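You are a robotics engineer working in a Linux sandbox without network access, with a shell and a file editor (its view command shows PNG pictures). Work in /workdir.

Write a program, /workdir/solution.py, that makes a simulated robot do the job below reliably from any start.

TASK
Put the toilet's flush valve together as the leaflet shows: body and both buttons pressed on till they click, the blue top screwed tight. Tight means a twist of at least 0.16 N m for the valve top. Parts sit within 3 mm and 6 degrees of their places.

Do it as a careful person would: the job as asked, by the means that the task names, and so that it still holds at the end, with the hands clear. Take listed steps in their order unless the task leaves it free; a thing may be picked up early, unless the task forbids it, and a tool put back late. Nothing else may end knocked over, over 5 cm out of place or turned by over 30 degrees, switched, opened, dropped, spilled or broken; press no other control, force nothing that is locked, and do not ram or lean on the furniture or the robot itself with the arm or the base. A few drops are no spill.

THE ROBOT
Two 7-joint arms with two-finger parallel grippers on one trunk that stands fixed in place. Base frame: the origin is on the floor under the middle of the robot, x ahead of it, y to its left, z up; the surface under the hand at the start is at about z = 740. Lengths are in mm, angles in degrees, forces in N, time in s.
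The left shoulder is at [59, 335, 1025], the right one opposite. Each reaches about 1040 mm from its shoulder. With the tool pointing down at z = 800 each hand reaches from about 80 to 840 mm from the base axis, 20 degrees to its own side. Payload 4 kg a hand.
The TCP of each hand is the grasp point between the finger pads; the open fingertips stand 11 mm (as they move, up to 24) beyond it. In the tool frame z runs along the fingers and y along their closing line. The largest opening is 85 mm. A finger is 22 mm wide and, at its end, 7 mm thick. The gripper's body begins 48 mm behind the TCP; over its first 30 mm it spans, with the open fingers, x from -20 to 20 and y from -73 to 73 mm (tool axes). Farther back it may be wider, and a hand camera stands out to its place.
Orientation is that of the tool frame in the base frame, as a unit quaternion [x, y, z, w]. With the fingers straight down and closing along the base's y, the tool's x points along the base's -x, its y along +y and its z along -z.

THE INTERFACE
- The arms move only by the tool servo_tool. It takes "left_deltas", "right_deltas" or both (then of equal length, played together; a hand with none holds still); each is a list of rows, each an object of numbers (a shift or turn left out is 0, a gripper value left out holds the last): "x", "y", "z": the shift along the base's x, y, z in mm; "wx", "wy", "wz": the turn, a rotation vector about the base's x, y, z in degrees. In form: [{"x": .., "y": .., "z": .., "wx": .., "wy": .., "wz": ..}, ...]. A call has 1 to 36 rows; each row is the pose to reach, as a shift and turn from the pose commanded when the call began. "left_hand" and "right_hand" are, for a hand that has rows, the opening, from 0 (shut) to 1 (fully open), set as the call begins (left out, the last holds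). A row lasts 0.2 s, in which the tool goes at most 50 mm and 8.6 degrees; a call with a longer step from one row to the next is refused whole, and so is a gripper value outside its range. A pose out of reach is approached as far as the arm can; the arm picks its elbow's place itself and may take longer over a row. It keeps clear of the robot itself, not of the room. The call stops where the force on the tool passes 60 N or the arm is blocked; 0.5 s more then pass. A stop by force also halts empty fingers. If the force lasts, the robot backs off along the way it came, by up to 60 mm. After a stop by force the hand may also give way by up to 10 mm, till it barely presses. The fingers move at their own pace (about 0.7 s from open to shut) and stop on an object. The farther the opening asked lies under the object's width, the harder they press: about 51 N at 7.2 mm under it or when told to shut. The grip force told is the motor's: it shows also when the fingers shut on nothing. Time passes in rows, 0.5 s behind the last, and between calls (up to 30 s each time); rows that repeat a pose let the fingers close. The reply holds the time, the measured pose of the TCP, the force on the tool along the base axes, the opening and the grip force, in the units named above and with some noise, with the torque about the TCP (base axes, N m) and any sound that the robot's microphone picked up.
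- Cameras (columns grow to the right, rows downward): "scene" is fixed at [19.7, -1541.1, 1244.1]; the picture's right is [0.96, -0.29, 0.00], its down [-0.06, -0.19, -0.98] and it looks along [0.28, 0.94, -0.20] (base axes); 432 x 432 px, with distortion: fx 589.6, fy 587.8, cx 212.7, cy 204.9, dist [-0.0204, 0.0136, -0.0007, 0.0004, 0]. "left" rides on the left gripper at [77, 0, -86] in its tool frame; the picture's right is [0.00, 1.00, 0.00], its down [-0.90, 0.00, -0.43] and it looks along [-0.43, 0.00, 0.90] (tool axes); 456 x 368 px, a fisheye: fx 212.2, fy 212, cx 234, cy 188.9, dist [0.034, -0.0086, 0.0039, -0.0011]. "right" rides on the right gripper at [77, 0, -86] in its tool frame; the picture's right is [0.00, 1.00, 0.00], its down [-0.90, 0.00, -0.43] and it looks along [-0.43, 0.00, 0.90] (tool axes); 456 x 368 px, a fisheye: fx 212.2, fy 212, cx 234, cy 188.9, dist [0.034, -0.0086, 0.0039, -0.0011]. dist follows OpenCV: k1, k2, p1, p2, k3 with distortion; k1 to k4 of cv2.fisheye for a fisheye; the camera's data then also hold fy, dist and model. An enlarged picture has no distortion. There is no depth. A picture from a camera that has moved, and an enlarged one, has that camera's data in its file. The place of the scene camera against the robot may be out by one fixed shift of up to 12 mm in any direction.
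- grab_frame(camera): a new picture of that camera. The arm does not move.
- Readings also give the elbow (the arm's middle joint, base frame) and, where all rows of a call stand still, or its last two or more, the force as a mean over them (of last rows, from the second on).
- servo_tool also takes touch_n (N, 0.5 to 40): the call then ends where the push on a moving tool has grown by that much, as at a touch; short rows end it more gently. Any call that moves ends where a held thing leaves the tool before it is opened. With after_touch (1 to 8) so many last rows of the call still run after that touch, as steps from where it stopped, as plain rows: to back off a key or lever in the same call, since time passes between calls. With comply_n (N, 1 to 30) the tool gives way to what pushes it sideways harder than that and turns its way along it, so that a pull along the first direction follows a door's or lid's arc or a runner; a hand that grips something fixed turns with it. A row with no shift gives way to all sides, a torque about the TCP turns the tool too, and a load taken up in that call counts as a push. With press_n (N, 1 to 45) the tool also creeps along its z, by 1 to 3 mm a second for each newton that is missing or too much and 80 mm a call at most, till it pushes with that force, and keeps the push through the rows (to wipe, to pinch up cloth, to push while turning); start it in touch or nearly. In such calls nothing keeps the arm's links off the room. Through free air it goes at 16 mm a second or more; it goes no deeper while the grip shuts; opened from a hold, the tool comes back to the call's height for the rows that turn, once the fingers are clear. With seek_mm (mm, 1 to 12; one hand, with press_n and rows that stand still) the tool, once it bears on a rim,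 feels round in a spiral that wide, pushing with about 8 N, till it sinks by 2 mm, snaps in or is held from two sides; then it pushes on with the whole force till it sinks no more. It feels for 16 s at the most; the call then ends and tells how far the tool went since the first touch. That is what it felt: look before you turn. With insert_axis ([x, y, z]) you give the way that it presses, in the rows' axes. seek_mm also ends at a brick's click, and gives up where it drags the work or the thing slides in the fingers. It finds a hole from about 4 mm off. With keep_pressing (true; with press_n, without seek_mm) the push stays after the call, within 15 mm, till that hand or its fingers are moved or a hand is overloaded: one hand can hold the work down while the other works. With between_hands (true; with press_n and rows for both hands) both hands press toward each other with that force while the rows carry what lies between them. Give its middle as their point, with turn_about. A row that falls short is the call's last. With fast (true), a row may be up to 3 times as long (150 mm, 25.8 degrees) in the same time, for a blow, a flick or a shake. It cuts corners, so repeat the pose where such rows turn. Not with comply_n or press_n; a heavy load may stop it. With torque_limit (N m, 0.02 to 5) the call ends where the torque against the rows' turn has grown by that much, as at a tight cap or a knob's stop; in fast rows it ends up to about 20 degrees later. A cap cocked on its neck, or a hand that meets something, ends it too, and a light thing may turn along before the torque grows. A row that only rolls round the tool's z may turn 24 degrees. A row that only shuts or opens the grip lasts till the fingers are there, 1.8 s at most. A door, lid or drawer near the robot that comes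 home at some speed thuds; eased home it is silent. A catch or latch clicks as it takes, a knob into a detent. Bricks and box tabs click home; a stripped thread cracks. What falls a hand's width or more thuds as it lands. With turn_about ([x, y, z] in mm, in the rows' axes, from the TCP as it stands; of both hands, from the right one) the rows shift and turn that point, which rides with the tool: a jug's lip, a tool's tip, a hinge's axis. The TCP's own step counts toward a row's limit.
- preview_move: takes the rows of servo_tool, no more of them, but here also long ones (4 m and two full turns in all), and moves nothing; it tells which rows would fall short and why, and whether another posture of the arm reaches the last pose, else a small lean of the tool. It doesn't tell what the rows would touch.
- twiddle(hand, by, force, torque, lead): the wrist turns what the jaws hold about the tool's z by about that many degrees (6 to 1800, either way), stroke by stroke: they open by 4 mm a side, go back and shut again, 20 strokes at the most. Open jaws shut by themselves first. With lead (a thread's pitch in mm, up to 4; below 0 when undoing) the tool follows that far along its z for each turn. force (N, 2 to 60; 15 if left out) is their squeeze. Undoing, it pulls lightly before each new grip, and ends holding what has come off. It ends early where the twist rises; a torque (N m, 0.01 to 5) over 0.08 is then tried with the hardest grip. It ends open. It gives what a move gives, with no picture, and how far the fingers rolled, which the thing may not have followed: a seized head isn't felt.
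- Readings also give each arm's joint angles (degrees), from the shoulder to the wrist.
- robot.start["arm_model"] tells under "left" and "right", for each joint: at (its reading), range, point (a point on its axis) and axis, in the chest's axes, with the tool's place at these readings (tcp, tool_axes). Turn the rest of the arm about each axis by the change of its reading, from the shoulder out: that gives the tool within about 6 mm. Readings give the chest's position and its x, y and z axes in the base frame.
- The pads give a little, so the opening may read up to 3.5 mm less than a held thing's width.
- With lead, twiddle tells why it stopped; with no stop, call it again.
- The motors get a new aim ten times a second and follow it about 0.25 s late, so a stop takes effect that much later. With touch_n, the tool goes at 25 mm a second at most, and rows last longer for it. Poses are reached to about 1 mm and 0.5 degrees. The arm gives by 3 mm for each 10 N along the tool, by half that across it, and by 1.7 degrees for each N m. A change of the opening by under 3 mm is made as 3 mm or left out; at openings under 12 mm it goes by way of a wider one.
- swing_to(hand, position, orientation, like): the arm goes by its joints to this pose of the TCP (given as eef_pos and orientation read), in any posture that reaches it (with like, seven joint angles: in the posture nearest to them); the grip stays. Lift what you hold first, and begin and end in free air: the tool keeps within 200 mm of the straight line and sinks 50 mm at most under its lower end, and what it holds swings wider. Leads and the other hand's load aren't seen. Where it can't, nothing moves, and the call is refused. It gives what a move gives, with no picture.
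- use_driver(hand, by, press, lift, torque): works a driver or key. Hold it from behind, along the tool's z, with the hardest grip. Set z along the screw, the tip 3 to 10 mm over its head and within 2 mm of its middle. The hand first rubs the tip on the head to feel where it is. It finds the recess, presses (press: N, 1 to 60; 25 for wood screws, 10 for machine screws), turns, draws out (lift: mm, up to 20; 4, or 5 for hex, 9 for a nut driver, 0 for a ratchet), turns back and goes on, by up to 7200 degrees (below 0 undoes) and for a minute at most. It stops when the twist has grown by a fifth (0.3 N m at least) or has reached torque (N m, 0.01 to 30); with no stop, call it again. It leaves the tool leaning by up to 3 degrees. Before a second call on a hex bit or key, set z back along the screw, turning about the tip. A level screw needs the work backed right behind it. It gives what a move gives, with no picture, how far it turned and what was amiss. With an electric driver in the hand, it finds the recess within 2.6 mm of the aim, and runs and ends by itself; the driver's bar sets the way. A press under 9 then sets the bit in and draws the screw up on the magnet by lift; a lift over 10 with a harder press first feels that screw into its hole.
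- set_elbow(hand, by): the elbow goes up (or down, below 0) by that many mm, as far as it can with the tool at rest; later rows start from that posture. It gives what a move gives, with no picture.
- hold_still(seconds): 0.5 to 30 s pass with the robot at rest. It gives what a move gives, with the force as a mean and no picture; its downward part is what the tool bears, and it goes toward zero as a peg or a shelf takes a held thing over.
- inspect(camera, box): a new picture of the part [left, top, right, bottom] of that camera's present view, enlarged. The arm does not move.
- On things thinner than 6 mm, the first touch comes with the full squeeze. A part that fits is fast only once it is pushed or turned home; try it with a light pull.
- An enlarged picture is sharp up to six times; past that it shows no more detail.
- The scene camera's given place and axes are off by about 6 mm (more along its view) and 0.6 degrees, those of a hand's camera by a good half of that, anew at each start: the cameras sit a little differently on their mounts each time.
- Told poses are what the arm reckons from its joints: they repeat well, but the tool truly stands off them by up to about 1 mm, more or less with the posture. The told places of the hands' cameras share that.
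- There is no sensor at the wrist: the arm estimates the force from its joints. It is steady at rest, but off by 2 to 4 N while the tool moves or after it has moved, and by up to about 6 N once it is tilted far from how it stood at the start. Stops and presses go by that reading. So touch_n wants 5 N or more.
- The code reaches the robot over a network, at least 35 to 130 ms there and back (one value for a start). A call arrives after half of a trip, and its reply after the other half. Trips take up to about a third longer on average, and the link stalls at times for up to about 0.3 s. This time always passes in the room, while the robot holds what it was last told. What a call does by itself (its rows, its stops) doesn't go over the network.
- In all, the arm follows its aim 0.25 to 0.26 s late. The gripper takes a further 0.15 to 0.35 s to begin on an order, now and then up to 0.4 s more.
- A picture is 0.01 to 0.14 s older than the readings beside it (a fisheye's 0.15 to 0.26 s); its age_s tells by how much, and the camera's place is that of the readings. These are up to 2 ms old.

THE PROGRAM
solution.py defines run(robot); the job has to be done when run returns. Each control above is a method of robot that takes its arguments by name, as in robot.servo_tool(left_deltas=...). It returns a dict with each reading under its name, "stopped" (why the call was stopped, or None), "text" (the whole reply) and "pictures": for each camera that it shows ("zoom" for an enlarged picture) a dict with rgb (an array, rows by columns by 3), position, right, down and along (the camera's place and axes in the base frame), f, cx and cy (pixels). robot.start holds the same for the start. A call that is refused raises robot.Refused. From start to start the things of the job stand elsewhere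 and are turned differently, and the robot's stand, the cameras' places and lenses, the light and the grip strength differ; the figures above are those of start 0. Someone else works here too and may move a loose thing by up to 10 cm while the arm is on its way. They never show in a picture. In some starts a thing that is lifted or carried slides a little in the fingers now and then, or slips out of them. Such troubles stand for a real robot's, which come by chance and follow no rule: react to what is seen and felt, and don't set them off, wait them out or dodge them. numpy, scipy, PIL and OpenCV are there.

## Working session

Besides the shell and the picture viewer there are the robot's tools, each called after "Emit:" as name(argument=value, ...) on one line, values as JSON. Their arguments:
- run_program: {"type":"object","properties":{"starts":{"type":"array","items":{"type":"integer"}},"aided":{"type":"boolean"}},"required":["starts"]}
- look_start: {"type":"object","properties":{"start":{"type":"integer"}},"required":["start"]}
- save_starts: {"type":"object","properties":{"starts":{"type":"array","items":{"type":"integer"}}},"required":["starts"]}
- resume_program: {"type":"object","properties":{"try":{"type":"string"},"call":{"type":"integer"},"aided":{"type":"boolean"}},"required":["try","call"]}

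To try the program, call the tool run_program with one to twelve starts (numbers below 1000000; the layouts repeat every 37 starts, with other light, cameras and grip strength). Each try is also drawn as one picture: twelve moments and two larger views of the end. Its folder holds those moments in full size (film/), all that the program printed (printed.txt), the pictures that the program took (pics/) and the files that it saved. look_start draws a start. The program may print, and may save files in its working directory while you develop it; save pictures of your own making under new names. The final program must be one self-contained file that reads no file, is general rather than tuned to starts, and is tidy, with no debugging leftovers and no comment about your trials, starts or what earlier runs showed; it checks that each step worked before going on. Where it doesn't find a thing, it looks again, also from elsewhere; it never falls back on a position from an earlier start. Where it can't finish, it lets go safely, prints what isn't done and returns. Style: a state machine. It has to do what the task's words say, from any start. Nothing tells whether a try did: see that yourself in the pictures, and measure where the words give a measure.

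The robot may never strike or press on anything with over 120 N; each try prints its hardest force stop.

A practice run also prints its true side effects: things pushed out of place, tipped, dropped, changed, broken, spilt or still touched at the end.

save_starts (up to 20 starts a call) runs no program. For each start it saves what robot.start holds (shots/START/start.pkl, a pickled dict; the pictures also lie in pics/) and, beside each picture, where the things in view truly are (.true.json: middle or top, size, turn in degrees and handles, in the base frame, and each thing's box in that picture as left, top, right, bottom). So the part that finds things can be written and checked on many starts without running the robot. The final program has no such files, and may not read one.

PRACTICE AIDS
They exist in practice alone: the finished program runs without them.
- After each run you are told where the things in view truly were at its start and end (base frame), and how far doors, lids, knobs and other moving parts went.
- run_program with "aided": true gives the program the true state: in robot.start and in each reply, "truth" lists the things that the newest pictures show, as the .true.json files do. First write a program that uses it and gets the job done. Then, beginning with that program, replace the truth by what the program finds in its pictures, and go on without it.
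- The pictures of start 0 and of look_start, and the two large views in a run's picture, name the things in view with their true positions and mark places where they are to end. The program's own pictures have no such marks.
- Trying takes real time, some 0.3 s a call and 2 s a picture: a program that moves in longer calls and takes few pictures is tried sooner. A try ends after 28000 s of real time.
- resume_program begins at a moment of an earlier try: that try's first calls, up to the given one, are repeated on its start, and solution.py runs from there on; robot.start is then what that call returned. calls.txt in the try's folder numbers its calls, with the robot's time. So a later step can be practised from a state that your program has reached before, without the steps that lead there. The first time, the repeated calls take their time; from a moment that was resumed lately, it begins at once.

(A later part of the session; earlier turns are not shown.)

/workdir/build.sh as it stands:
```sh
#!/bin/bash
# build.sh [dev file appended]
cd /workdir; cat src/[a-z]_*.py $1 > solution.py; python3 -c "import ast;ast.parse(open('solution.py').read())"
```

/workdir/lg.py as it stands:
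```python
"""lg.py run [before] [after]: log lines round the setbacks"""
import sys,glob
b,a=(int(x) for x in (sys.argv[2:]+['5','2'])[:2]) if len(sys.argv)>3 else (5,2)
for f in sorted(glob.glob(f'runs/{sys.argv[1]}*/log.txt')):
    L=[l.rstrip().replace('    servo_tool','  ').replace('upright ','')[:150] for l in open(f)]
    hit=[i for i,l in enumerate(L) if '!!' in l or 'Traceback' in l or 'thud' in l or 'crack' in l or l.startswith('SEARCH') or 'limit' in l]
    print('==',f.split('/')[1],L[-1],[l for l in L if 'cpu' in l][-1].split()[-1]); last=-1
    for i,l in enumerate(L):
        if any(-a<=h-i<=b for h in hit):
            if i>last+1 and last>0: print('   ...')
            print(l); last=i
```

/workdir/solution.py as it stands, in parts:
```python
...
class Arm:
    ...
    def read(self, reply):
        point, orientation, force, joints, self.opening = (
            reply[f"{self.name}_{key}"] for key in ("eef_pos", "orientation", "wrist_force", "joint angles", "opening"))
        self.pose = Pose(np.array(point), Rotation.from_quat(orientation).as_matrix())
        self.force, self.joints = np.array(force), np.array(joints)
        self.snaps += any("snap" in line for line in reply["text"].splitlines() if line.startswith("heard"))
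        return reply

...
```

Emit:
run_program(starts=[42,79,92,74,75,76,78,81,87,91], aided=true)

```text
start 42: the program ran to its end; ended at 445 s after 279 calls; force stops 0; side effects: none; picture: runs/026_start42/film.png
truly, at the start (base frame, mm): valve outlet middle [497.0, -41.0, 784.0], turned -32.0 degrees; outlet washer middle [449.0, 64.0, 759.0], turned -93.0 degrees; lift tube middle [602.0, -2.0, 790.0], turned -54.0 degrees; ring float middle [483.0, 158.0, 765.0], turned -93.0 degrees; valve body middle [616.0, -290.0, 777.0], turned 52.0 degrees; valve top middle [357.0, -175.0, 762.0], turned 115.0 degrees; large flush button middle [377.0, -300.0, 756.0], turned 36.0 degrees; small flush button middle [565.0, -154.0, 756.0], turned -74.0 degrees; flush valve board middle [513.0, -59.0, 752.0], turned -93.0 degrees
truly, at the end (base frame, mm): valve outlet middle [496.0, -39.0, 784.0], turned -39.0 degrees; outlet washer middle [495.0, -39.0, 781.0], turned -96.0 degrees; lift tube middle [495.0, -39.0, 826.0], turned -61.0 degrees; ring float middle [495.0, -39.0, 805.0], turned -99.0 degrees; valve body middle [496.0, -39.0, 818.0], turned -115.0 degrees; valve top middle [496.0, -39.0, 875.0], turned 113.0 degrees; large flush button middle [500.0, -50.0, 888.0], turned 31.0 degrees; small flush button middle [489.0, -24.0, 888.0], turned -78.0 degrees
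The valve is assembled.

start 79: the program ran to its end; ended at 464 s after 275 calls; force stops 0; side effects: none; picture: runs/026_start79/film.png
truly, at the start (base frame, mm): valve outlet middle [497.0, -41.0, 784.0], turned -32.0 degrees; outlet washer middle [449.0, 64.0, 759.0], turned -93.0 degrees; lift tube middle [602.0, -2.0, 790.0], turned -54.0 degrees; ring float middle [483.0, 158.0, 765.0], turned -93.0 degrees; valve body middle [616.0, -290.0, 777.0], turned 52.0 degrees; valve top middle [357.0, -175.0, 762.0], turned 115.0 degrees; large flush button middle [377.0, -300.0, 756.0], turned 36.0 degrees; small flush button middle [565.0, -154.0, 756.0], turned -74.0 degrees; flush valve board middle [513.0, -59.0, 752.0], turned -93.0 degrees; flush valve leaflet middle [812.0, -231.0, 873.0], turned -87.0 degrees
truly, at the end (base frame, mm): valve outlet middle [498.0, -44.0, 784.0], turned -36.0 degrees; outlet washer middle [498.0, -45.0, 781.0], turned -98.0 degrees; lift tube middle [498.0, -44.0, 826.0], turned -63.0 degrees; ring float middle [497.0, -44.0, 805.0], turned -94.0 degrees; valve body middle [498.0, -44.0, 818.0], turned -94.0 degrees; valve top middle [498.0, -44.0, 875.0], turned 115.0 degrees; large flush button middle [503.0, -55.0, 888.0], turned 18.0 degrees; small flush button middle [492.0, -30.0, 888.0], turned -71.0 degrees
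The valve is assembled.

start 92: the program ran to its end; ended at 503 s after 297 calls; force stops 0; side effects: none; picture: runs/026_start92/film.png
truly, at the start (base frame, mm): valve outlet middle [674.0, 7.0, 784.0], turned 99.0 degrees; outlet washer middle [692.0, 179.0, 759.0], turned -135.0 degrees; lift tube middle [806.0, -7.0, 790.0], turned 71.0 degrees; ring float middle [781.0, 225.0, 765.0], turned -135.0 degrees; valve body middle [508.0, 60.0, 777.0], turned -109.0 degrees; valve top middle [528.0, -133.0, 762.0], turned -71.0 degrees; large flush button middle [596.0, -191.0, 756.0], turned -80.0 degrees; small flush button middle [607.0, 105.0, 756.0], turned -173.0 degrees; flush valve board middle [657.0, 44.0, 752.0], turned -135.0 degrees; flush valve leaflet middle [788.0, -314.0, 873.0], turned -146.0 degrees
truly, at the end (base frame, mm): valve outlet middle [632.0, -28.0, 784.0], turned 86.0 degrees; outlet washer middle [631.0, -28.0, 781.0], turned -142.0 degrees; lift tube middle [632.0, -29.0, 826.0], turned 73.0 degrees; ring float middle [631.0, -29.0, 805.0], turned -129.0 degrees; valve body middle [632.0, -28.0, 818.0], turned 48.0 degrees; valve top middle [632.0, -28.0, 875.0], turned -84.0 degrees; large flush button middle [630.0, -16.0, 888.0], turned -68.0 degrees; small flush button middle [633.0, -44.0, 888.0], turned -169.0 degrees; flush valve leaflet middle [788.0, -314.0, 873.0], turned -146.0 degrees
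truly, parts that move: brown carton right bottom flap turns from 90 (shut) to 0 (open) degrees: -0 at the start, -0 to -0 on the way, -0 at the end; brown carton back bottom flap turns from 90 (shut) to 0 (open) degrees: 0 at the start, 0 to 0 on the way, 0 at the end; brown carton back wall turns from 90 (shut) to 0 (open) degrees: 178 at the start, 178 to 178 on the way, 178 at the end
The valve is assembled.

start 74: the program ran to its end; ended at 436 s after 271 calls; force stops 0; side effects: none; picture: runs/026_start74/film.png
truly, at the start (base frame, mm): valve outlet middle [441.0, 35.0, 784.0], turned -133.0 degrees; outlet washer middle [373.0, 171.0, 759.0], turned -87.0 degrees; lift tube middle [554.0, 60.0, 790.0], turned -158.0 degrees; ring float middle [398.0, 268.0, 765.0], turned -87.0 degrees; valve body middle [491.0, 191.0, 777.0], turned -53.0 degrees; valve top middle [326.0, 56.0, 762.0], turned -106.0 degrees; large flush button middle [497.0, -178.0, 756.0], turned -57.0 degrees; small flush button middle [584.0, -150.0, 756.0], turned 166.0 degrees; flush valve board middle [450.0, 55.0, 752.0], turned -87.0 degrees; flush valve leaflet middle [774.0, -104.0, 873.0], turned -86.0 degrees
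truly, at the end (base frame, mm): valve outlet middle [441.0, 37.0, 784.0], turned -140.0 degrees; outlet washer middle [441.0, 36.0, 781.0], turned -95.0 degrees; lift tube middle [442.0, 37.0, 826.0], turned -157.0 degrees; ring float middle [441.0, 37.0, 805.0], turned -85.0 degrees; valve body middle [441.0, 37.0, 818.0], turned 104.0 degrees; valve top middle [441.0, 37.0, 875.0], turned -107.0 degrees; large flush button middle [445.0, 48.0, 888.0], turned -57.0 degrees; small flush button middle [437.0, 22.0, 888.0], turned -108.0 degrees
truly, parts that move: brown carton right top flap turns from 90 (shut) to 0 (open) degrees: -0 at the start, -0 to -0 on the way, -0 at the end; brown carton back wall turns from 90 (shut) to 0 (open) degrees: 178 at the start, 178 to 178 on the way, 178 at the end; brown carton back top flap turns from 90 (shut) to 0 (open) degrees: 0 at the start, 0 to 0 on the way, 0 at the end
The valve is assembled.

start 75: the program ran to its end; ended at 447 s after 276 calls; force stops 0; side effects: none; picture: runs/026_start75/film.png
truly, at the start (base frame, mm): valve outlet middle [534.0, -158.0, 784.0], turned 43.0 degrees; outlet washer middle [494.0, 24.0, 759.0], turned -92.0 degrees; lift tube middle [427.0, -105.0, 790.0], turned -77.0 degrees; ring float middle [527.0, 118.0, 765.0], turned -92.0 degrees; valve body middle [691.0, -7.0, 777.0], turned 95.0 degrees; valve top middle [564.0, -365.0, 762.0], turned -134.0 degrees; large flush button middle [696.0, -213.0, 756.0], turned 113.0 degrees; small flush button middle [552.0, 30.0, 756.0], turned 76.0 degrees; flush valve board middle [560.0, -98.0, 752.0], turned -92.0 degrees; flush valve leaflet middle [879.0, -251.0, 873.0], turned -82.0 degrees
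truly, at the end (base frame, mm): valve outlet middle [535.0, -158.0, 784.0], turned 42.0 degrees; outlet washer middle [535.0, -158.0, 781.0], turned -88.0 degrees; lift tube middle [536.0, -158.0, 826.0], turned -73.0 degrees; ring float middle [536.0, -158.0, 805.0], turned -91.0 degrees; valve body middle [535.0, -158.0, 818.0], turned 40.0 degrees; valve top middle [535.0, -158.0, 875.0], turned -138.0 degrees; large flush button middle [544.0, -150.0, 888.0], turned 118.0 degrees; small flush button middle [523.0, -169.0, 888.0], turned 133.0 degrees
truly, parts that move: brown carton right top flap turns from 90 (shut) to 0 (open) degrees: -0 at the start, -0 to -0 on the way, -0 at the end; brown carton back top flap turns from 90 (shut) to 0 (open) degrees: 0 at the start, 0 to 0 on the way, 0 at the end; brown carton front top flap turns from 90 (shut) to 0 (open) degrees: 0 at the start, 0 to 0 on the way, 0 at the end
The valve is assembled.

start 76: the program ran to its end; ended at 453 s after 252 calls; force stops 0; side effects: none; picture: runs/026_start76/film.png
truly, at the start (base frame, mm): valve outlet middle [554.0, -70.0, 784.0], turned -82.0 degrees; outlet washer middle [486.0, 35.0, 759.0], turned -93.0 degrees; lift tube middle [608.0, -184.0, 790.0], turned 125.0 degrees; ring float middle [521.0, 129.0, 765.0], turned -93.0 degrees; valve body middle [524.0, -286.0, 777.0], turned -39.0 degrees; valve top middle [428.0, -77.0, 762.0], turned 8.0 degrees; large flush button middle [432.0, 14.0, 756.0], turned 135.0 degrees; small flush button middle [645.0, -37.0, 756.0], turned -136.0 degrees; flush valve board middle [549.0, -88.0, 752.0], turned -93.0 degrees; flush valve leaflet middle [866.0, -182.0, 873.0], turned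 -100.0 degrees
truly, at the end (base frame, mm): valve outlet middle [553.0, -68.0, 784.0], turned -86.0 degrees; outlet washer middle [553.0, -68.0, 781.0], turned -96.0 degrees; lift tube middle [553.0, -69.0, 826.0], turned 114.0 degrees; ring float middle [552.0, -69.0, 805.0], turned -100.0 degrees; valve body middle [553.0, -68.0, 818.0], turned -90.0 degrees; valve top middle [553.0, -68.0, 875.0], turned -3.0 degrees; large flush button middle [541.0, -68.0, 888.0], turned 122.0 degrees; small flush button middle [569.0, -69.0, 888.0], turned 171.0 degrees
truly, parts that move: brown carton front bottom flap turns from 90 (shut) to 0 (open) degrees: 0 at the start, 0 to 0 on the way, 0 at the end
The valve is assembled.

start 78: the program ran to its end; ended at 487 s after 291 calls; force stops 0; side effects: none; picture: runs/026_start78/film.png
truly, at the start (base frame, mm): valve outlet middle [440.0, 135.0, 784.0], turned 147.0 degrees; outlet washer middle [389.0, 237.0, 759.0], turned -91.0 degrees; lift tube middle [558.0, 227.0, 790.0], turned 139.0 degrees; ring float middle [421.0, 332.0, 765.0], turned -91.0 degrees; valve body middle [580.0, 59.0, 777.0], turned 40.0 degrees; valve top middle [539.0, -116.0, 762.0], turned 149.0 degrees; large flush button middle [298.0, -117.0, 754.0], turned -19.0 degrees; small flush button middle [298.0, 132.0, 749.0], turned -87.0 degrees; flush valve board middle [456.0, 116.0, 752.0], turned -91.0 degrees; flush valve leaflet middle [785.0, -38.0, 873.0], turned -82.0 degrees
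truly, at the end (base frame, mm): valve outlet middle [438.0, 138.0, 784.0], turned 137.0 degrees; outlet washer middle [438.0, 138.0, 781.0], turned -93.0 degrees; lift tube middle [438.0, 138.0, 826.0], turned 127.0 degrees; ring float middle [439.0, 138.0, 805.0], turned -92.0 degrees; valve body middle [438.0, 138.0, 818.0], turned 26.0 degrees; valve top middle [438.0, 138.0, 875.0], turned 137.0 degrees; large flush button middle [447.0, 130.0, 888.0], turned -30.0 degrees; small flush button middle [426.0, 149.0, 888.0], turned 146.0 degrees
truly, parts that move: brown carton right top flap turns from 90 (shut) to 0 (open) degrees: -0 at the start, -0 to -0 on the way, -0 at the end; brown carton back top flap turns from 90 (shut) to 0 (open) degrees: 0 at the start, 0 to 0 on the way, 0 at the end; brown carton front top flap turns from 90 (shut) to 0 (open) degrees: 0 at the start, 0 to 0 on the way, 0 at the end
float, picking up: it is not where it was
The valve is assembled.

start 81: the program ran to its end; ended at 484 s after 288 calls; force stops 0; side effects: none; picture: runs/026_start81/film.png
truly, at the start (base frame, mm): valve outlet middle [592.0, 73.0, 784.0], turned -147.0 degrees; outlet washer middle [485.0, 165.0, 759.0], turned -90.0 degrees; lift tube middle [422.0, -14.0, 790.0], turned -88.0 degrees; ring float middle [515.0, 260.0, 765.0], turned -90.0 degrees; valve body middle [658.0, -127.0, 777.0], turned -152.0 degrees; valve top middle [536.0, -210.0, 762.0], turned -158.0 degrees; large flush button middle [553.0, 182.0, 757.0], turned 71.0 degrees; small flush button middle [395.0, -188.0, 749.0], turned -90.0 degrees; flush valve board middle [555.0, 45.0, 752.0], turned -90.0 degrees; filter housing middle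 [508.0, 118.0, 629.0], turned 0.0 degrees
truly, at the end (base frame, mm): valve outlet middle [598.0, 71.0, 784.0], turned -157.0 degrees; outlet washer middle [598.0, 70.0, 781.0], turned -96.0 degrees; lift tube middle [597.0, 71.0, 826.0], turned -105.0 degrees; ring float middle [598.0, 71.0, 805.0], turned -105.0 degrees; valve body middle [598.0, 71.0, 818.0], turned -106.0 degrees; valve top middle [598.0, 71.0, 875.0], turned -174.0 degrees; large flush button middle [609.0, 72.0, 888.0], turned 87.0 degrees; small flush button middle [582.0, 69.0, 888.0], turned 100.0 degrees
truly, parts that move: brown carton right bottom flap turns from 90 (shut) to 0 (open) degrees: -0 at the start, -0 to -0 on the way, -0 at the end; brown carton back top flap turns from 90 (shut) to 0 (open) degrees: 0 at the start, 0 to 0 on the way, 0 at the end
The valve is assembled.

start 87: the program ran to its end; ended at 490 s after 271 calls; force stops 0; side effects: none; picture: runs/026_start87/film.png
truly, at the start (base frame, mm): valve outlet middle [509.0, -71.0, 784.0], turned -113.0 degrees; outlet washer middle [444.0, 63.0, 759.0], turned -91.0 degrees; lift tube middle [374.0, -106.0, 790.0], turned -113.0 degrees; ring float middle [476.0, 157.0, 765.0], turned -91.0 degrees; valve body middle [540.0, -222.0, 777.0], turned 143.0 degrees; valve top middle [641.0, 1.0, 762.0], turned 102.0 degrees; large flush button middle [357.0, -13.0, 753.0], turned -84.0 degrees; small flush button middle [618.0, -253.0, 756.0], turned -106.0 degrees; flush valve board middle [511.0, -59.0, 752.0], turned -91.0 degrees
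truly, at the end (base frame, mm): valve outlet middle [515.0, -69.0, 784.0], turned -112.0 degrees; outlet washer middle [515.0, -69.0, 781.0], turned -100.0 degrees; lift tube middle [515.0, -69.0, 826.0], turned -118.0 degrees; ring float middle [514.0, -69.0, 805.0], turned -92.0 degrees; valve body middle [515.0, -69.0, 818.0], turned -80.0 degrees; valve top middle [515.0, -69.0, 875.0], turned 105.0 degrees; large flush button middle [518.0, -81.0, 888.0], turned -141.0 degrees; small flush button middle [511.0, -54.0, 888.0], turned -100.0 degrees
The valve is assembled.

start 91: the program ran to its end; ended at 495 s after 285 calls; force stops 0; side effects: none; picture: runs/026_start91/film.png
truly, at the start (base frame, mm): valve outlet middle [433.0, -37.0, 784.0], turned 18.0 degrees; outlet washer middle [326.0, 60.0, 759.0], turned -88.0 degrees; lift tube middle [267.0, -173.0, 790.0], turned -93.0 degrees; ring float middle [353.0, 156.0, 765.0], turned -88.0 degrees; valve body middle [527.0, -219.0, 777.0], turned 40.0 degrees; valve top middle [400.0, -359.0, 759.0], turned -154.0 degrees; large flush button middle [523.0, -43.0, 756.0], turned 87.0 degrees; small flush button middle [493.0, -121.0, 756.0], turned -69.0 degrees; flush valve leaflet middle [717.0, -183.0, 873.0], turned -91.0 degrees; flush valve board middle [399.0, -58.0, 752.0], turned -88.0 degrees
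truly, at the end (base frame, mm): valve outlet middle [432.0, -38.0, 784.0], turned 20.0 degrees; outlet washer middle [432.0, -38.0, 781.0], turned -77.0 degrees; lift tube middle [432.0, -38.0, 826.0], turned -97.0 degrees; ring float middle [433.0, -37.0, 805.0], turned -82.0 degrees; valve body middle [432.0, -38.0, 818.0], turned -62.0 degrees; valve top middle [432.0, -38.0, 875.0], turned -156.0 degrees; large flush button middle [443.0, -33.0, 888.0], turned 79.0 degrees; small flush button middle [418.0, -44.0, 888.0], turned -100.0 degrees; flush valve leaflet middle [717.0, -183.0, 873.0], turned -91.0 degrees
small button, picking up: it is not where it was
The valve is assembled.
```

```bash
cd /workdir; rm -rf bak/src_026; cp -r src bak/src_026; python3 lg.py 026 2 3
```

```text
== 026_start42 end t 445.2 cpu=62
== 026_start74 end t 435.5 cpu=51
== 026_start75 end t 446.7 cpu=61
== 026_start76 end t 452.8 cpu=59
== 026_start78 end t 486.6 cpu=60
PICK float t=117 cpu=31 left lean 0 h 26 d 12
  #31 loose float 0.04 [425.0,316.0,771.0] err [2.2,46.9,5.9] tilt 89.7/0
  !! it is not where it was snap 0
RECOVER float t=122 cpu=32
CHOOSE float t=125 cpu=32
SEARCH float t=125 cpu=32
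  #32 loose float 0.48 [425.0,240.0,764.0] err [0.8,1.0,-0.8] tilt 0.1/0
CHOOSE float t=126 cpu=33
PICK float t=126 cpu=34 left lean 0 h 26 d 12
== 026_start79 end t 464.0 cpu=58
== 026_start81 end t 484.4 cpu=64
== 026_start87 end t 489.8 cpu=65
== 026_start91 end t 495.4 cpu=67
PICK small button t=369 cpu=55 left lean 0 h 11 d 7
  #55 loose small button 0.11 [483.0,-91.0,758.0] err [-7.5,88.6,1.1] tilt 81.5/0
  !! it is not where it was snap 0
RECOVER small button t=375 cpu=56
CHOOSE small button t=378 cpu=56
SEARCH small button t=378 cpu=56
  #56 loose small button 0.77 [488.0,-195.0,756.0] err [-0.5,-0.8,-0.0] tilt 0.8/0
CHOOSE small button t=386 cpu=57
PICK small button t=386 cpu=59 right lean 0 h 11 d 7
== 026_start92 end t 502.9 cpu=51
```

```bash
cd /workdir && grep -h "twiddle" runs/026_*/log.txt | sed 's/the twist at the wrist rose to//g; s/    twiddle//' | cut -c1-110; grep -h "heard" runs/026_*/log.txt | grep -v "heard: snap" | head; grep -h "heard: snap" runs/026_*/log.txt | sed 's/.*F//' | tr '\n' ';' | cut -c1-1500
```

```text
 r  fingers rolled: 970.0 strokes: 6 [496.2,-39.4,885.2] F [1.0,1.0,1.0] op 72.0 0.2
 r  fingers rolled: 95.0 strokes: 3 stopped:  the torque asked for [496.7,-37.4,885.9] F [1.0,1.0,0.0] op 72.4
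 r  fingers rolled: 960.0 strokes: 6 [440.7,34.4,886.3] F [-2.0,-2.0,0.0] op 71.6 0.2
 r  fingers rolled: 119.0 strokes: 3 stopped:  the torque asked for [441.2,36.1,887.0] F [-1.0,-1.0,-1.0] op 7
 r  fingers rolled: 990.0 strokes: 6 [535.4,-158.0,886.5] F [-1.0,0.0,-1.0] op 72.5 0.1
 r  fingers rolled: 71.0 strokes: 3 stopped:  the torque asked for [535.0,-158.1,886.6] F [-1.0,-0.0,0.0] op 7
 l  fingers rolled: 840.0 strokes: 6 [555.8,-69.8,886.0] F [-0.0,-2.0,1.0] op 72.3 0.0
 l  fingers rolled: 219.0 strokes: 4 stopped:  the torque asked for [554.8,-70.9,885.1] F [-1.0,0.0,0.0] op 72
 l  fingers rolled: 870.0 strokes: 6 [439.0,136.9,885.1] F [2.0,-0.0,0.0] op 71.5 0.1
 l  fingers rolled: 192.0 strokes: 4 stopped:  the torque asked for [439.1,137.2,883.3] F [-0.0,0.0,0.0] op 71
 r  fingers rolled: 980.0 strokes: 6 [496.4,-42.7,884.3] F [1.0,2.0,-1.0] op 72.0 0.1
 r  fingers rolled: 95.0 strokes: 3 stopped:  the torque asked for [496.1,-41.7,884.2] F [1.0,0.0,0.0] op 72.5
 l  fingers rolled: 840.0 strokes: 6 [597.8,72.9,887.4] F [0.0,0.0,0.0] op 71.6 0.0
 l  fingers rolled: 219.0 strokes: 4 stopped:  the torque asked for [597.9,70.2,887.6] F [-0.0,2.0,-0.0] op 72
 l  fingers rolled: 850.0 strokes: 6 [513.9,-70.5,888.4] F [1.0,0.0,0.0] op 71.7 0.1
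 l  fingers rolled: 219.0 strokes: 4 stopped:  the torque asked for [513.5,-70.0,887.6] F [-1.0,-0.0,-1.0] op 
 l  fingers rolled: 870.0 strokes: 6 [427.8,-37.1,887.7] F [0.0,-0.0,1.0] op 72.4 0.1
 l  fingers rolled: 193.0 strokes: 4 stopped:  the torque asked for [427.7,-38.0,887.3] F [-1.0,-0.0,-0.0] op 
 l  fingers rolled: 830.0 strokes: 6 [633.4,-29.2,887.2] F [-2.0,1.0,2.0] op 71.5 0.0
 l  fingers rolled: 244.0 strokes: 4 stopped:  the torque asked for [633.0,-29.9,885.8] F [-2.0,-1.0,2.0] op 7
 [-4.0,-2.0,27.0] op 50.4 41.9; [-3.0,-2.0,23.0] op 0.0 33.3; [-3.0,-2.0,19.0] op 0.0 33.2; [-3.0,1.0,27.0] op 50.4 40.9; [-3.0,-6.0,23.0] op 0.0 30.7; [-5.0,-5.0,31.0] op 0.0 31.0; [-2.0,-2.0,21.0] op 49.9 38.3; [-6.0,-1.0,30.0] op 0.0 28.7; [-4.0,-2.0,23.0] op 0.0 29.2; [-2.0,1.0,23.0] op 50.4 34.8; [-3.0,0.0,17.0] op 0.0 33.1; [0.0,-0.0,1.0] op 25.5 42.2; [-3.0,3.0,27.0] op 49.7 36.8; [-4.0,-4.0,24.0] op 0.0 27.2; [-0.0,4.0,27.0] op 0.0 26.9; [-2.0,-1.0,17.0] op 50.4 39.9; [-4.0,-1.0,22.0] op 0.0 39.0; [-4.0,-2.0,18.0] op 0.0 38.9; [-6.0,4.0,20.0] op 50.0 37.7; [-6.0,3.0,24.0] op 0.0 37.5; [-6.0,3.0,28.0] op 0.0 37.9; [-4.0,-2.0,18.0] op 50.6 30.1; [-3.0,-1.0,22.0] op 0.0 26.9; [-2.0,-4.0,26.0] op 0.0 27.2; [-3.0,-3.0,28.0] op 49.6 39.2; [-4.0,-3.0,16.0] op 0.0 30.5; [-6.0,-4.0,35.0] op 0.0 29.8; [-4.0,-3.0,19.0] op 49.1 38.7; [-4.0,-3.0,21.0] op 0.0 28.9; [-6.0,-2.0,23.0] op 0.0 29.2;
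```

```bash
cd /workdir && grep -l "op 25.5 42.2" runs/026_*/log.txt; sed -n '/^CHOOSE large/,$p' runs/026_start76/log.txt | cut -c1-170; tail -22 runs/026_start76/calls.txt; cat src/b_shapes.py
```

```text
runs/026_start76/log.txt
CHOOSE large button t=416 cpu=55 
PICK large button t=416 cpu=56 right lean 0 h 11 d 7
  #60 loose large button 0.88 [432.0,14.0,756.0] err [-0.4,0.5,-1.1] tilt 0.5/0
    servo_tool r  [431.6,14.8,775.2] F [-1.0,2.0,0.0] op 25.5 42.1
INSERT large button t=428 cpu=57 
  #61 upright valve 0.64 [556.0,-72.0,813.0] err [-0.1,-0.2,-0.7]
  #62 upright large stem 0.69 [543.0,-70.0,883.0] 
  #63 upright small stem 0.00 [571.0,-74.0,885.0] 
  #64 load large button 1.00 [543.0,-70.0,917.0] err [0.3,0.1,-0.6] tilt 0.0/0
    servo_tool r touch was asked; the commanded [544.0,-70.0,914.4] F [-0.0,1.0,2.0] op 25.5 42.3
    servo_tool r it sank and bears again, or is heard: snap [539.8,-67.8,907.0] F [0.0,-0.0,1.0] op 25.5 42.2
    servo_tool r touch was asked; the commanded [540.6,-67.6,906.8] F [-0.0,0.0,2.0] op 25.5 42.4
CHECK large button t=447 cpu=59 
  #65 upright valve 0.61 [553.0,-68.0,813.0] err [-0.3,0.0,-0.3]
FINISH  t=447 cpu=59 
    swing_to r  [473.1,-462.4,1068.9] F [-0.0,2.0,2.0] op 38.4 0.0
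end t 452.8
231 421.0 s inspect
232 423.1 s servo_tool
233 425.4 s servo_tool
234 427.3 s servo_tool
235 428.3 s servo_tool
236 428.4 s preview_move
237 430.1 s servo_tool
238 430.2 s inspect
239 430.5 s inspect
240 432.1 s servo_tool
241 432.1 s inspect
242 433.5 s servo_tool
243 436.1 s servo_tool
244 443.0 s servo_tool
245 444.3 s servo_tool
246 445.4 s servo_tool
247 446.4 s servo_tool
248 447.3 s servo_tool
249 447.4 s inspect
250 447.8 s preview_move
251 450.6 s servo_tool
252 452.8 s swing_to


# ------------------------------------------------------------------------------------------------------- parts

ORANGE, YELLOW, BLUE, WHITE, GREY, DARK = range(6)


class Shape:
    """A solid of revolution. A profile lists corners as radius, height and the colour of the face that follows."""

    def __init__(self, name, *profiles):
        self.name, self.profiles = name, profiles
        self.corners = np.array([corner[:2] for profile in profiles for corner in profile], float)
        self.faces = [(np.array(a[:2], float), np.array(b[:2], float), a[2] if len(a) > 2 else None)
                      for profile in profiles for a, b in zip(profile, profile[1:] + profile[:1]) if a[0] or b[0]]
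        self.radius, self.height = self.corners.max(axis=0)
        self.size = np.hypot(self.radius, self.height / 2)
        walls = {a[0] for a, b, _ in self.faces if a[0] == b[0] and b[1] > a[1]}
        self.cylinders = [(r, self.corners[self.corners[:, 0] > r - 2, 1].max()) for r in sorted(walls)]

    def outline(self, eye):
        """Rims and silhouette lines for an eye in the shape's x-z plane."""
        step = self.size / 14
        curves = [circle(r, h, step) for r, h in self.corners if r > 0]
        for a, b, _ in self.faces:
            if a[0] == b[0] < eye[0] and b[1] - a[1] > 2:
                x = a[0] ** 2 / eye[0]
                y = np.sqrt(a[0] ** 2 - x ** 2)
                curves += [segment([x, side, a[1]], [x, side, b[1]], step / 2) for side in (y, -y)]
        return join(curves)

    @cached_property
    def paint(self):
        """Points on the coloured faces, with their normals and colours."""
        step, rings = self.size / 5, []
        for a, b, colour in self.faces:
            for (r, h), (dr, dh) in zip(*segment(a, b, step)) if colour is not None else ():
                points = circle(r, h, step)[0]
                rings.append((points, dh * unit(points * LEVEL) - dr * UP, np.full(len(points), colour)))
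        return join(rings)

    @cached_property
    def skin(self):
        """Points on the outer rims and walls and the middle of the foot, for checks of clearance."""
        hull = cv2.convexHull(np.float32(np.vstack([self.corners, [[0, 0]]]))).reshape(-1, 2)
        rims = [a for a in hull if a[0] > 0]
        rims += [p for a, b, _ in self.faces if b[1] - a[1] > 15 for p in segment(a, b, 15)[0]]
        return np.vstack([np.zeros(3), *(circle(r, h, 12)[0] for r, h in rims)])


@dataclass(frozen=True, eq=False)
class Solid:
    """A shape at a place: the middle of its foot and the direction from there to its top."""
    shape: Shape
    foot: np.ndarray
    axis: np.ndarray
    score: float = 0.0

    def at(self, height):
        return self.foot + height * self.axis

    @property
    def middle(self):
        return self.at(self.shape.height / 2)

    @property
    def tilt(self):
        return angle(self.axis, UP)

    @cached_property
    def pose(self):
        return Pose(self.foot, axes_of(self.axis, across(self.axis)))

    @cached_property
    def skin(self):
        return self.pose.world(self.shape.skin)

    def moved(self, shift, rotation=np.eye(3)):
        return replace(self, foot=rotation @ self.foot + shift, axis=rotation @ self.axis)

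    def set_on(self, spot):
        """The solid with its middle over a spot and its lowest point at the spot's height."""
        return self.moved(spot - [*self.middle[:2], self.skin[:, 2].min()])

    def distance(self, points):
        """Distance from points to the stack of cylinders that holds the solid; below zero inside."""
        offset = points - self.foot
        h = offset @ self.axis
        r = np.sqrt(np.maximum((offset ** 2).sum(-1) - h ** 2, 0))
        return np.min([outside(r - radius, np.maximum(h - top, -h)) for radius, top in self.shape.cylinders], axis=0)

    def hides(self, points, eye):
        """Which points have a face of this solid between them and the eye."""
        start, ray = self.pose.local(points), unit(eye - points) @ self.pose.frame
        rise = np.where(abs(ray[:, 2:]) < 1e-4, 1e-4, ray[:, 2:])
        (r, h), (dr, dh) = np.array([(a, b - a) for a, b, _ in self.shape.faces]).transpose(1, 2, 0)
        t, dt = (h - start[:, 2:]) / rise, dh / rise
        x, y = start[:, :1] + t * ray[:, :1], start[:, 1:2] + t * ray[:, 1:2]
        dx, dy = dt * ray[:, :1], dt * ray[:, 1:2]
        a, b, c = dx * dx + dy * dy - dr * dr + 1e-12, x * dx + y * dy - r * dr, x * x + y * y - r * r
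        square = b * b - a * c
        share = (-b + np.sqrt(abs(square)) * np.array([1, -1])[:, None, None]) / a
        reach = t + share * dt
        hit = (square >= 0) & (share > -1e-6) & (share < 1 + 1e-6) & (reach > 0.4)
        return (hit & (reach < length(eye - points)[:, None])).any(axis=(0, 2))


def stacked(solids):
    """Upright solids on one axis, as one."""
    foot = min((solid.foot for solid in solids), key=lambda foot: foot[2])
    profiles = [[(r, h + solid.foot[2] - foot[2], *colour) for r, h, *colour in profile]
                for solid in solids for profile in solid.shape.profiles]
    return Solid(Shape("valve", *profiles), foot, UP)


def button(name, radius, bore, dot):
    return Shape(name, [(0, 11), (bore, 11, DARK), (bore, 1.2), (bore + 1.2, 0), (radius, 0.2), (radius, 15.8),
                        (radius - 1.2, 17), (dot, 17.2, BLUE), (0, 17.2)])


def stem(name, radius):
    return Shape(name, [(0, 0), (radius, 0, WHITE), (radius, 9), (radius - 1, 10, WHITE), (0, 10)])


OUTLET = Shape("outlet", [(17, 0), (39.8, 0), (40.3, 1.5, DARK), (40.3, 10.3), (39.5, 12, DARK), (31, 12),
                          (31, 15.5, WHITE), (25.2, 16, WHITE), (25.2, 28.5), (23.7, 30, WHITE), (17, 29.8)],
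               [(0, 26), (4, 26, WHITE), (4, 70.5), (2.5, 72), (0, 72)])
WASHER = Shape("washer", [(5.4, 0, ORANGE), (21.9, 0.3, ORANGE), (21.9, 5.7, ORANGE), (5.4, 6), (4.6, 5.2), (4.6, 0.8)])
TUBE = Shape("tube", [(7, 0, DARK), (18, 0.2), (18, 3.6, GREY), (10, 4, GREY), (10, 82.8), (8.8, 84), (7, 84, DARK)])
FLOAT = Shape("float", [(12.2, 0, YELLOW), (22, 0.2, YELLOW), (22, 17.3, YELLOW), (22, 33.7, YELLOW), (12.2, 34),
                        (10.7, 32.5), (10.7, 1.5)])
BODY = Shape("body", [(27, 0), (28.8, 0, WHITE), (28.8, 15), (28.8, 33, WHITE), (28.8, 60, BLUE), (28.8, 66, WHITE),
                      (28.8, 96), (24.8, 96, WHITE), (24.8, 107), (23.8, 108), (22, 108), (22, 93), (25.7, 93),
                      (25.7, 1.3)])
TOP = Shape("top", [(0, 16, BLUE), (25.5, 16), (25.5, 1.5), (27, 0), (29.3, 0.2, BLUE), (29.3, 17.6), (28, 18.9, BLUE),
                    (0, 19)])
LARGE_BUTTON = button("large button", 13, 6.2, 5.8)
SMALL_BUTTON = button("small button", 9, 3.9, 4.0)
LARGE_STEM = stem("large stem", 6)
SMALL_STEM = stem("small stem", 3.65)
PEG = Shape("peg", [(0, 0), (5, 0), (5, 16), (0, 16)])
```

```bash
cd /workdir && ./build.sh && awk 'length>120{print FILENAME": "FNR": "length}' solution.py; python3 -m pyflakes solution.py 2>&1 | head; python3 - <<'E'
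import ast,re
src=open('solution.py').read(); t=ast.parse(src)
names=set()
for n in ast.walk(t):
    if isinstance(n,(ast.FunctionDef,ast.ClassDef)): names.add(n.name)
    if isinstance(n,ast.Assign):
        for x in n.targets:
            for y in ast.walk(x):
                if isinstance(y,ast.Name): names.add(y.id)
                if isinstance(y,ast.Attribute): names.add(y.attr)
    if isinstance(n,ast.AnnAssign): names.add(n.target.id)
    if isinstance(n,(ast.Import,ast.ImportFrom)):
        for a in n.names: names.add(a.asname or a.name)
print('once only:',[n for n in names if len(re.findall(r'\b'+n+r'\b',src))<2])
for n in ast.walk(t):
    if isinstance(n,ast.FunctionDef):
        used={y.id for y in ast.walk(n) if isinstance(y,ast.Name) and isinstance(y.ctx,ast.Load)}
        un=[a.arg for a in n.args.args if a.arg not in used and a.arg!='self']+[y.id for y in ast.walk(n) if isinstance(y,ast.Name) and isinstance(y.ctx,ast.Store) and y.id not in used and y.id!='_']
        if un: print(n.name,un)
print(len(src.splitlines()),'lines')
E
grep -n "#" solution.py | grep -v "# ---"; grep -n "open(\|truth\|pickle\|print(" solution.py
```

```text
python3.13: No module named pyflakes
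once only: ['choose', 'survey', 'recover', 'set_down']
1894 lines
1415:                print(self.troubles[-1])
1634:        print(f"Not done: {left}." if left else "The valve is assembled.")
1829:                print(f"withdrawing: {trouble}")
```

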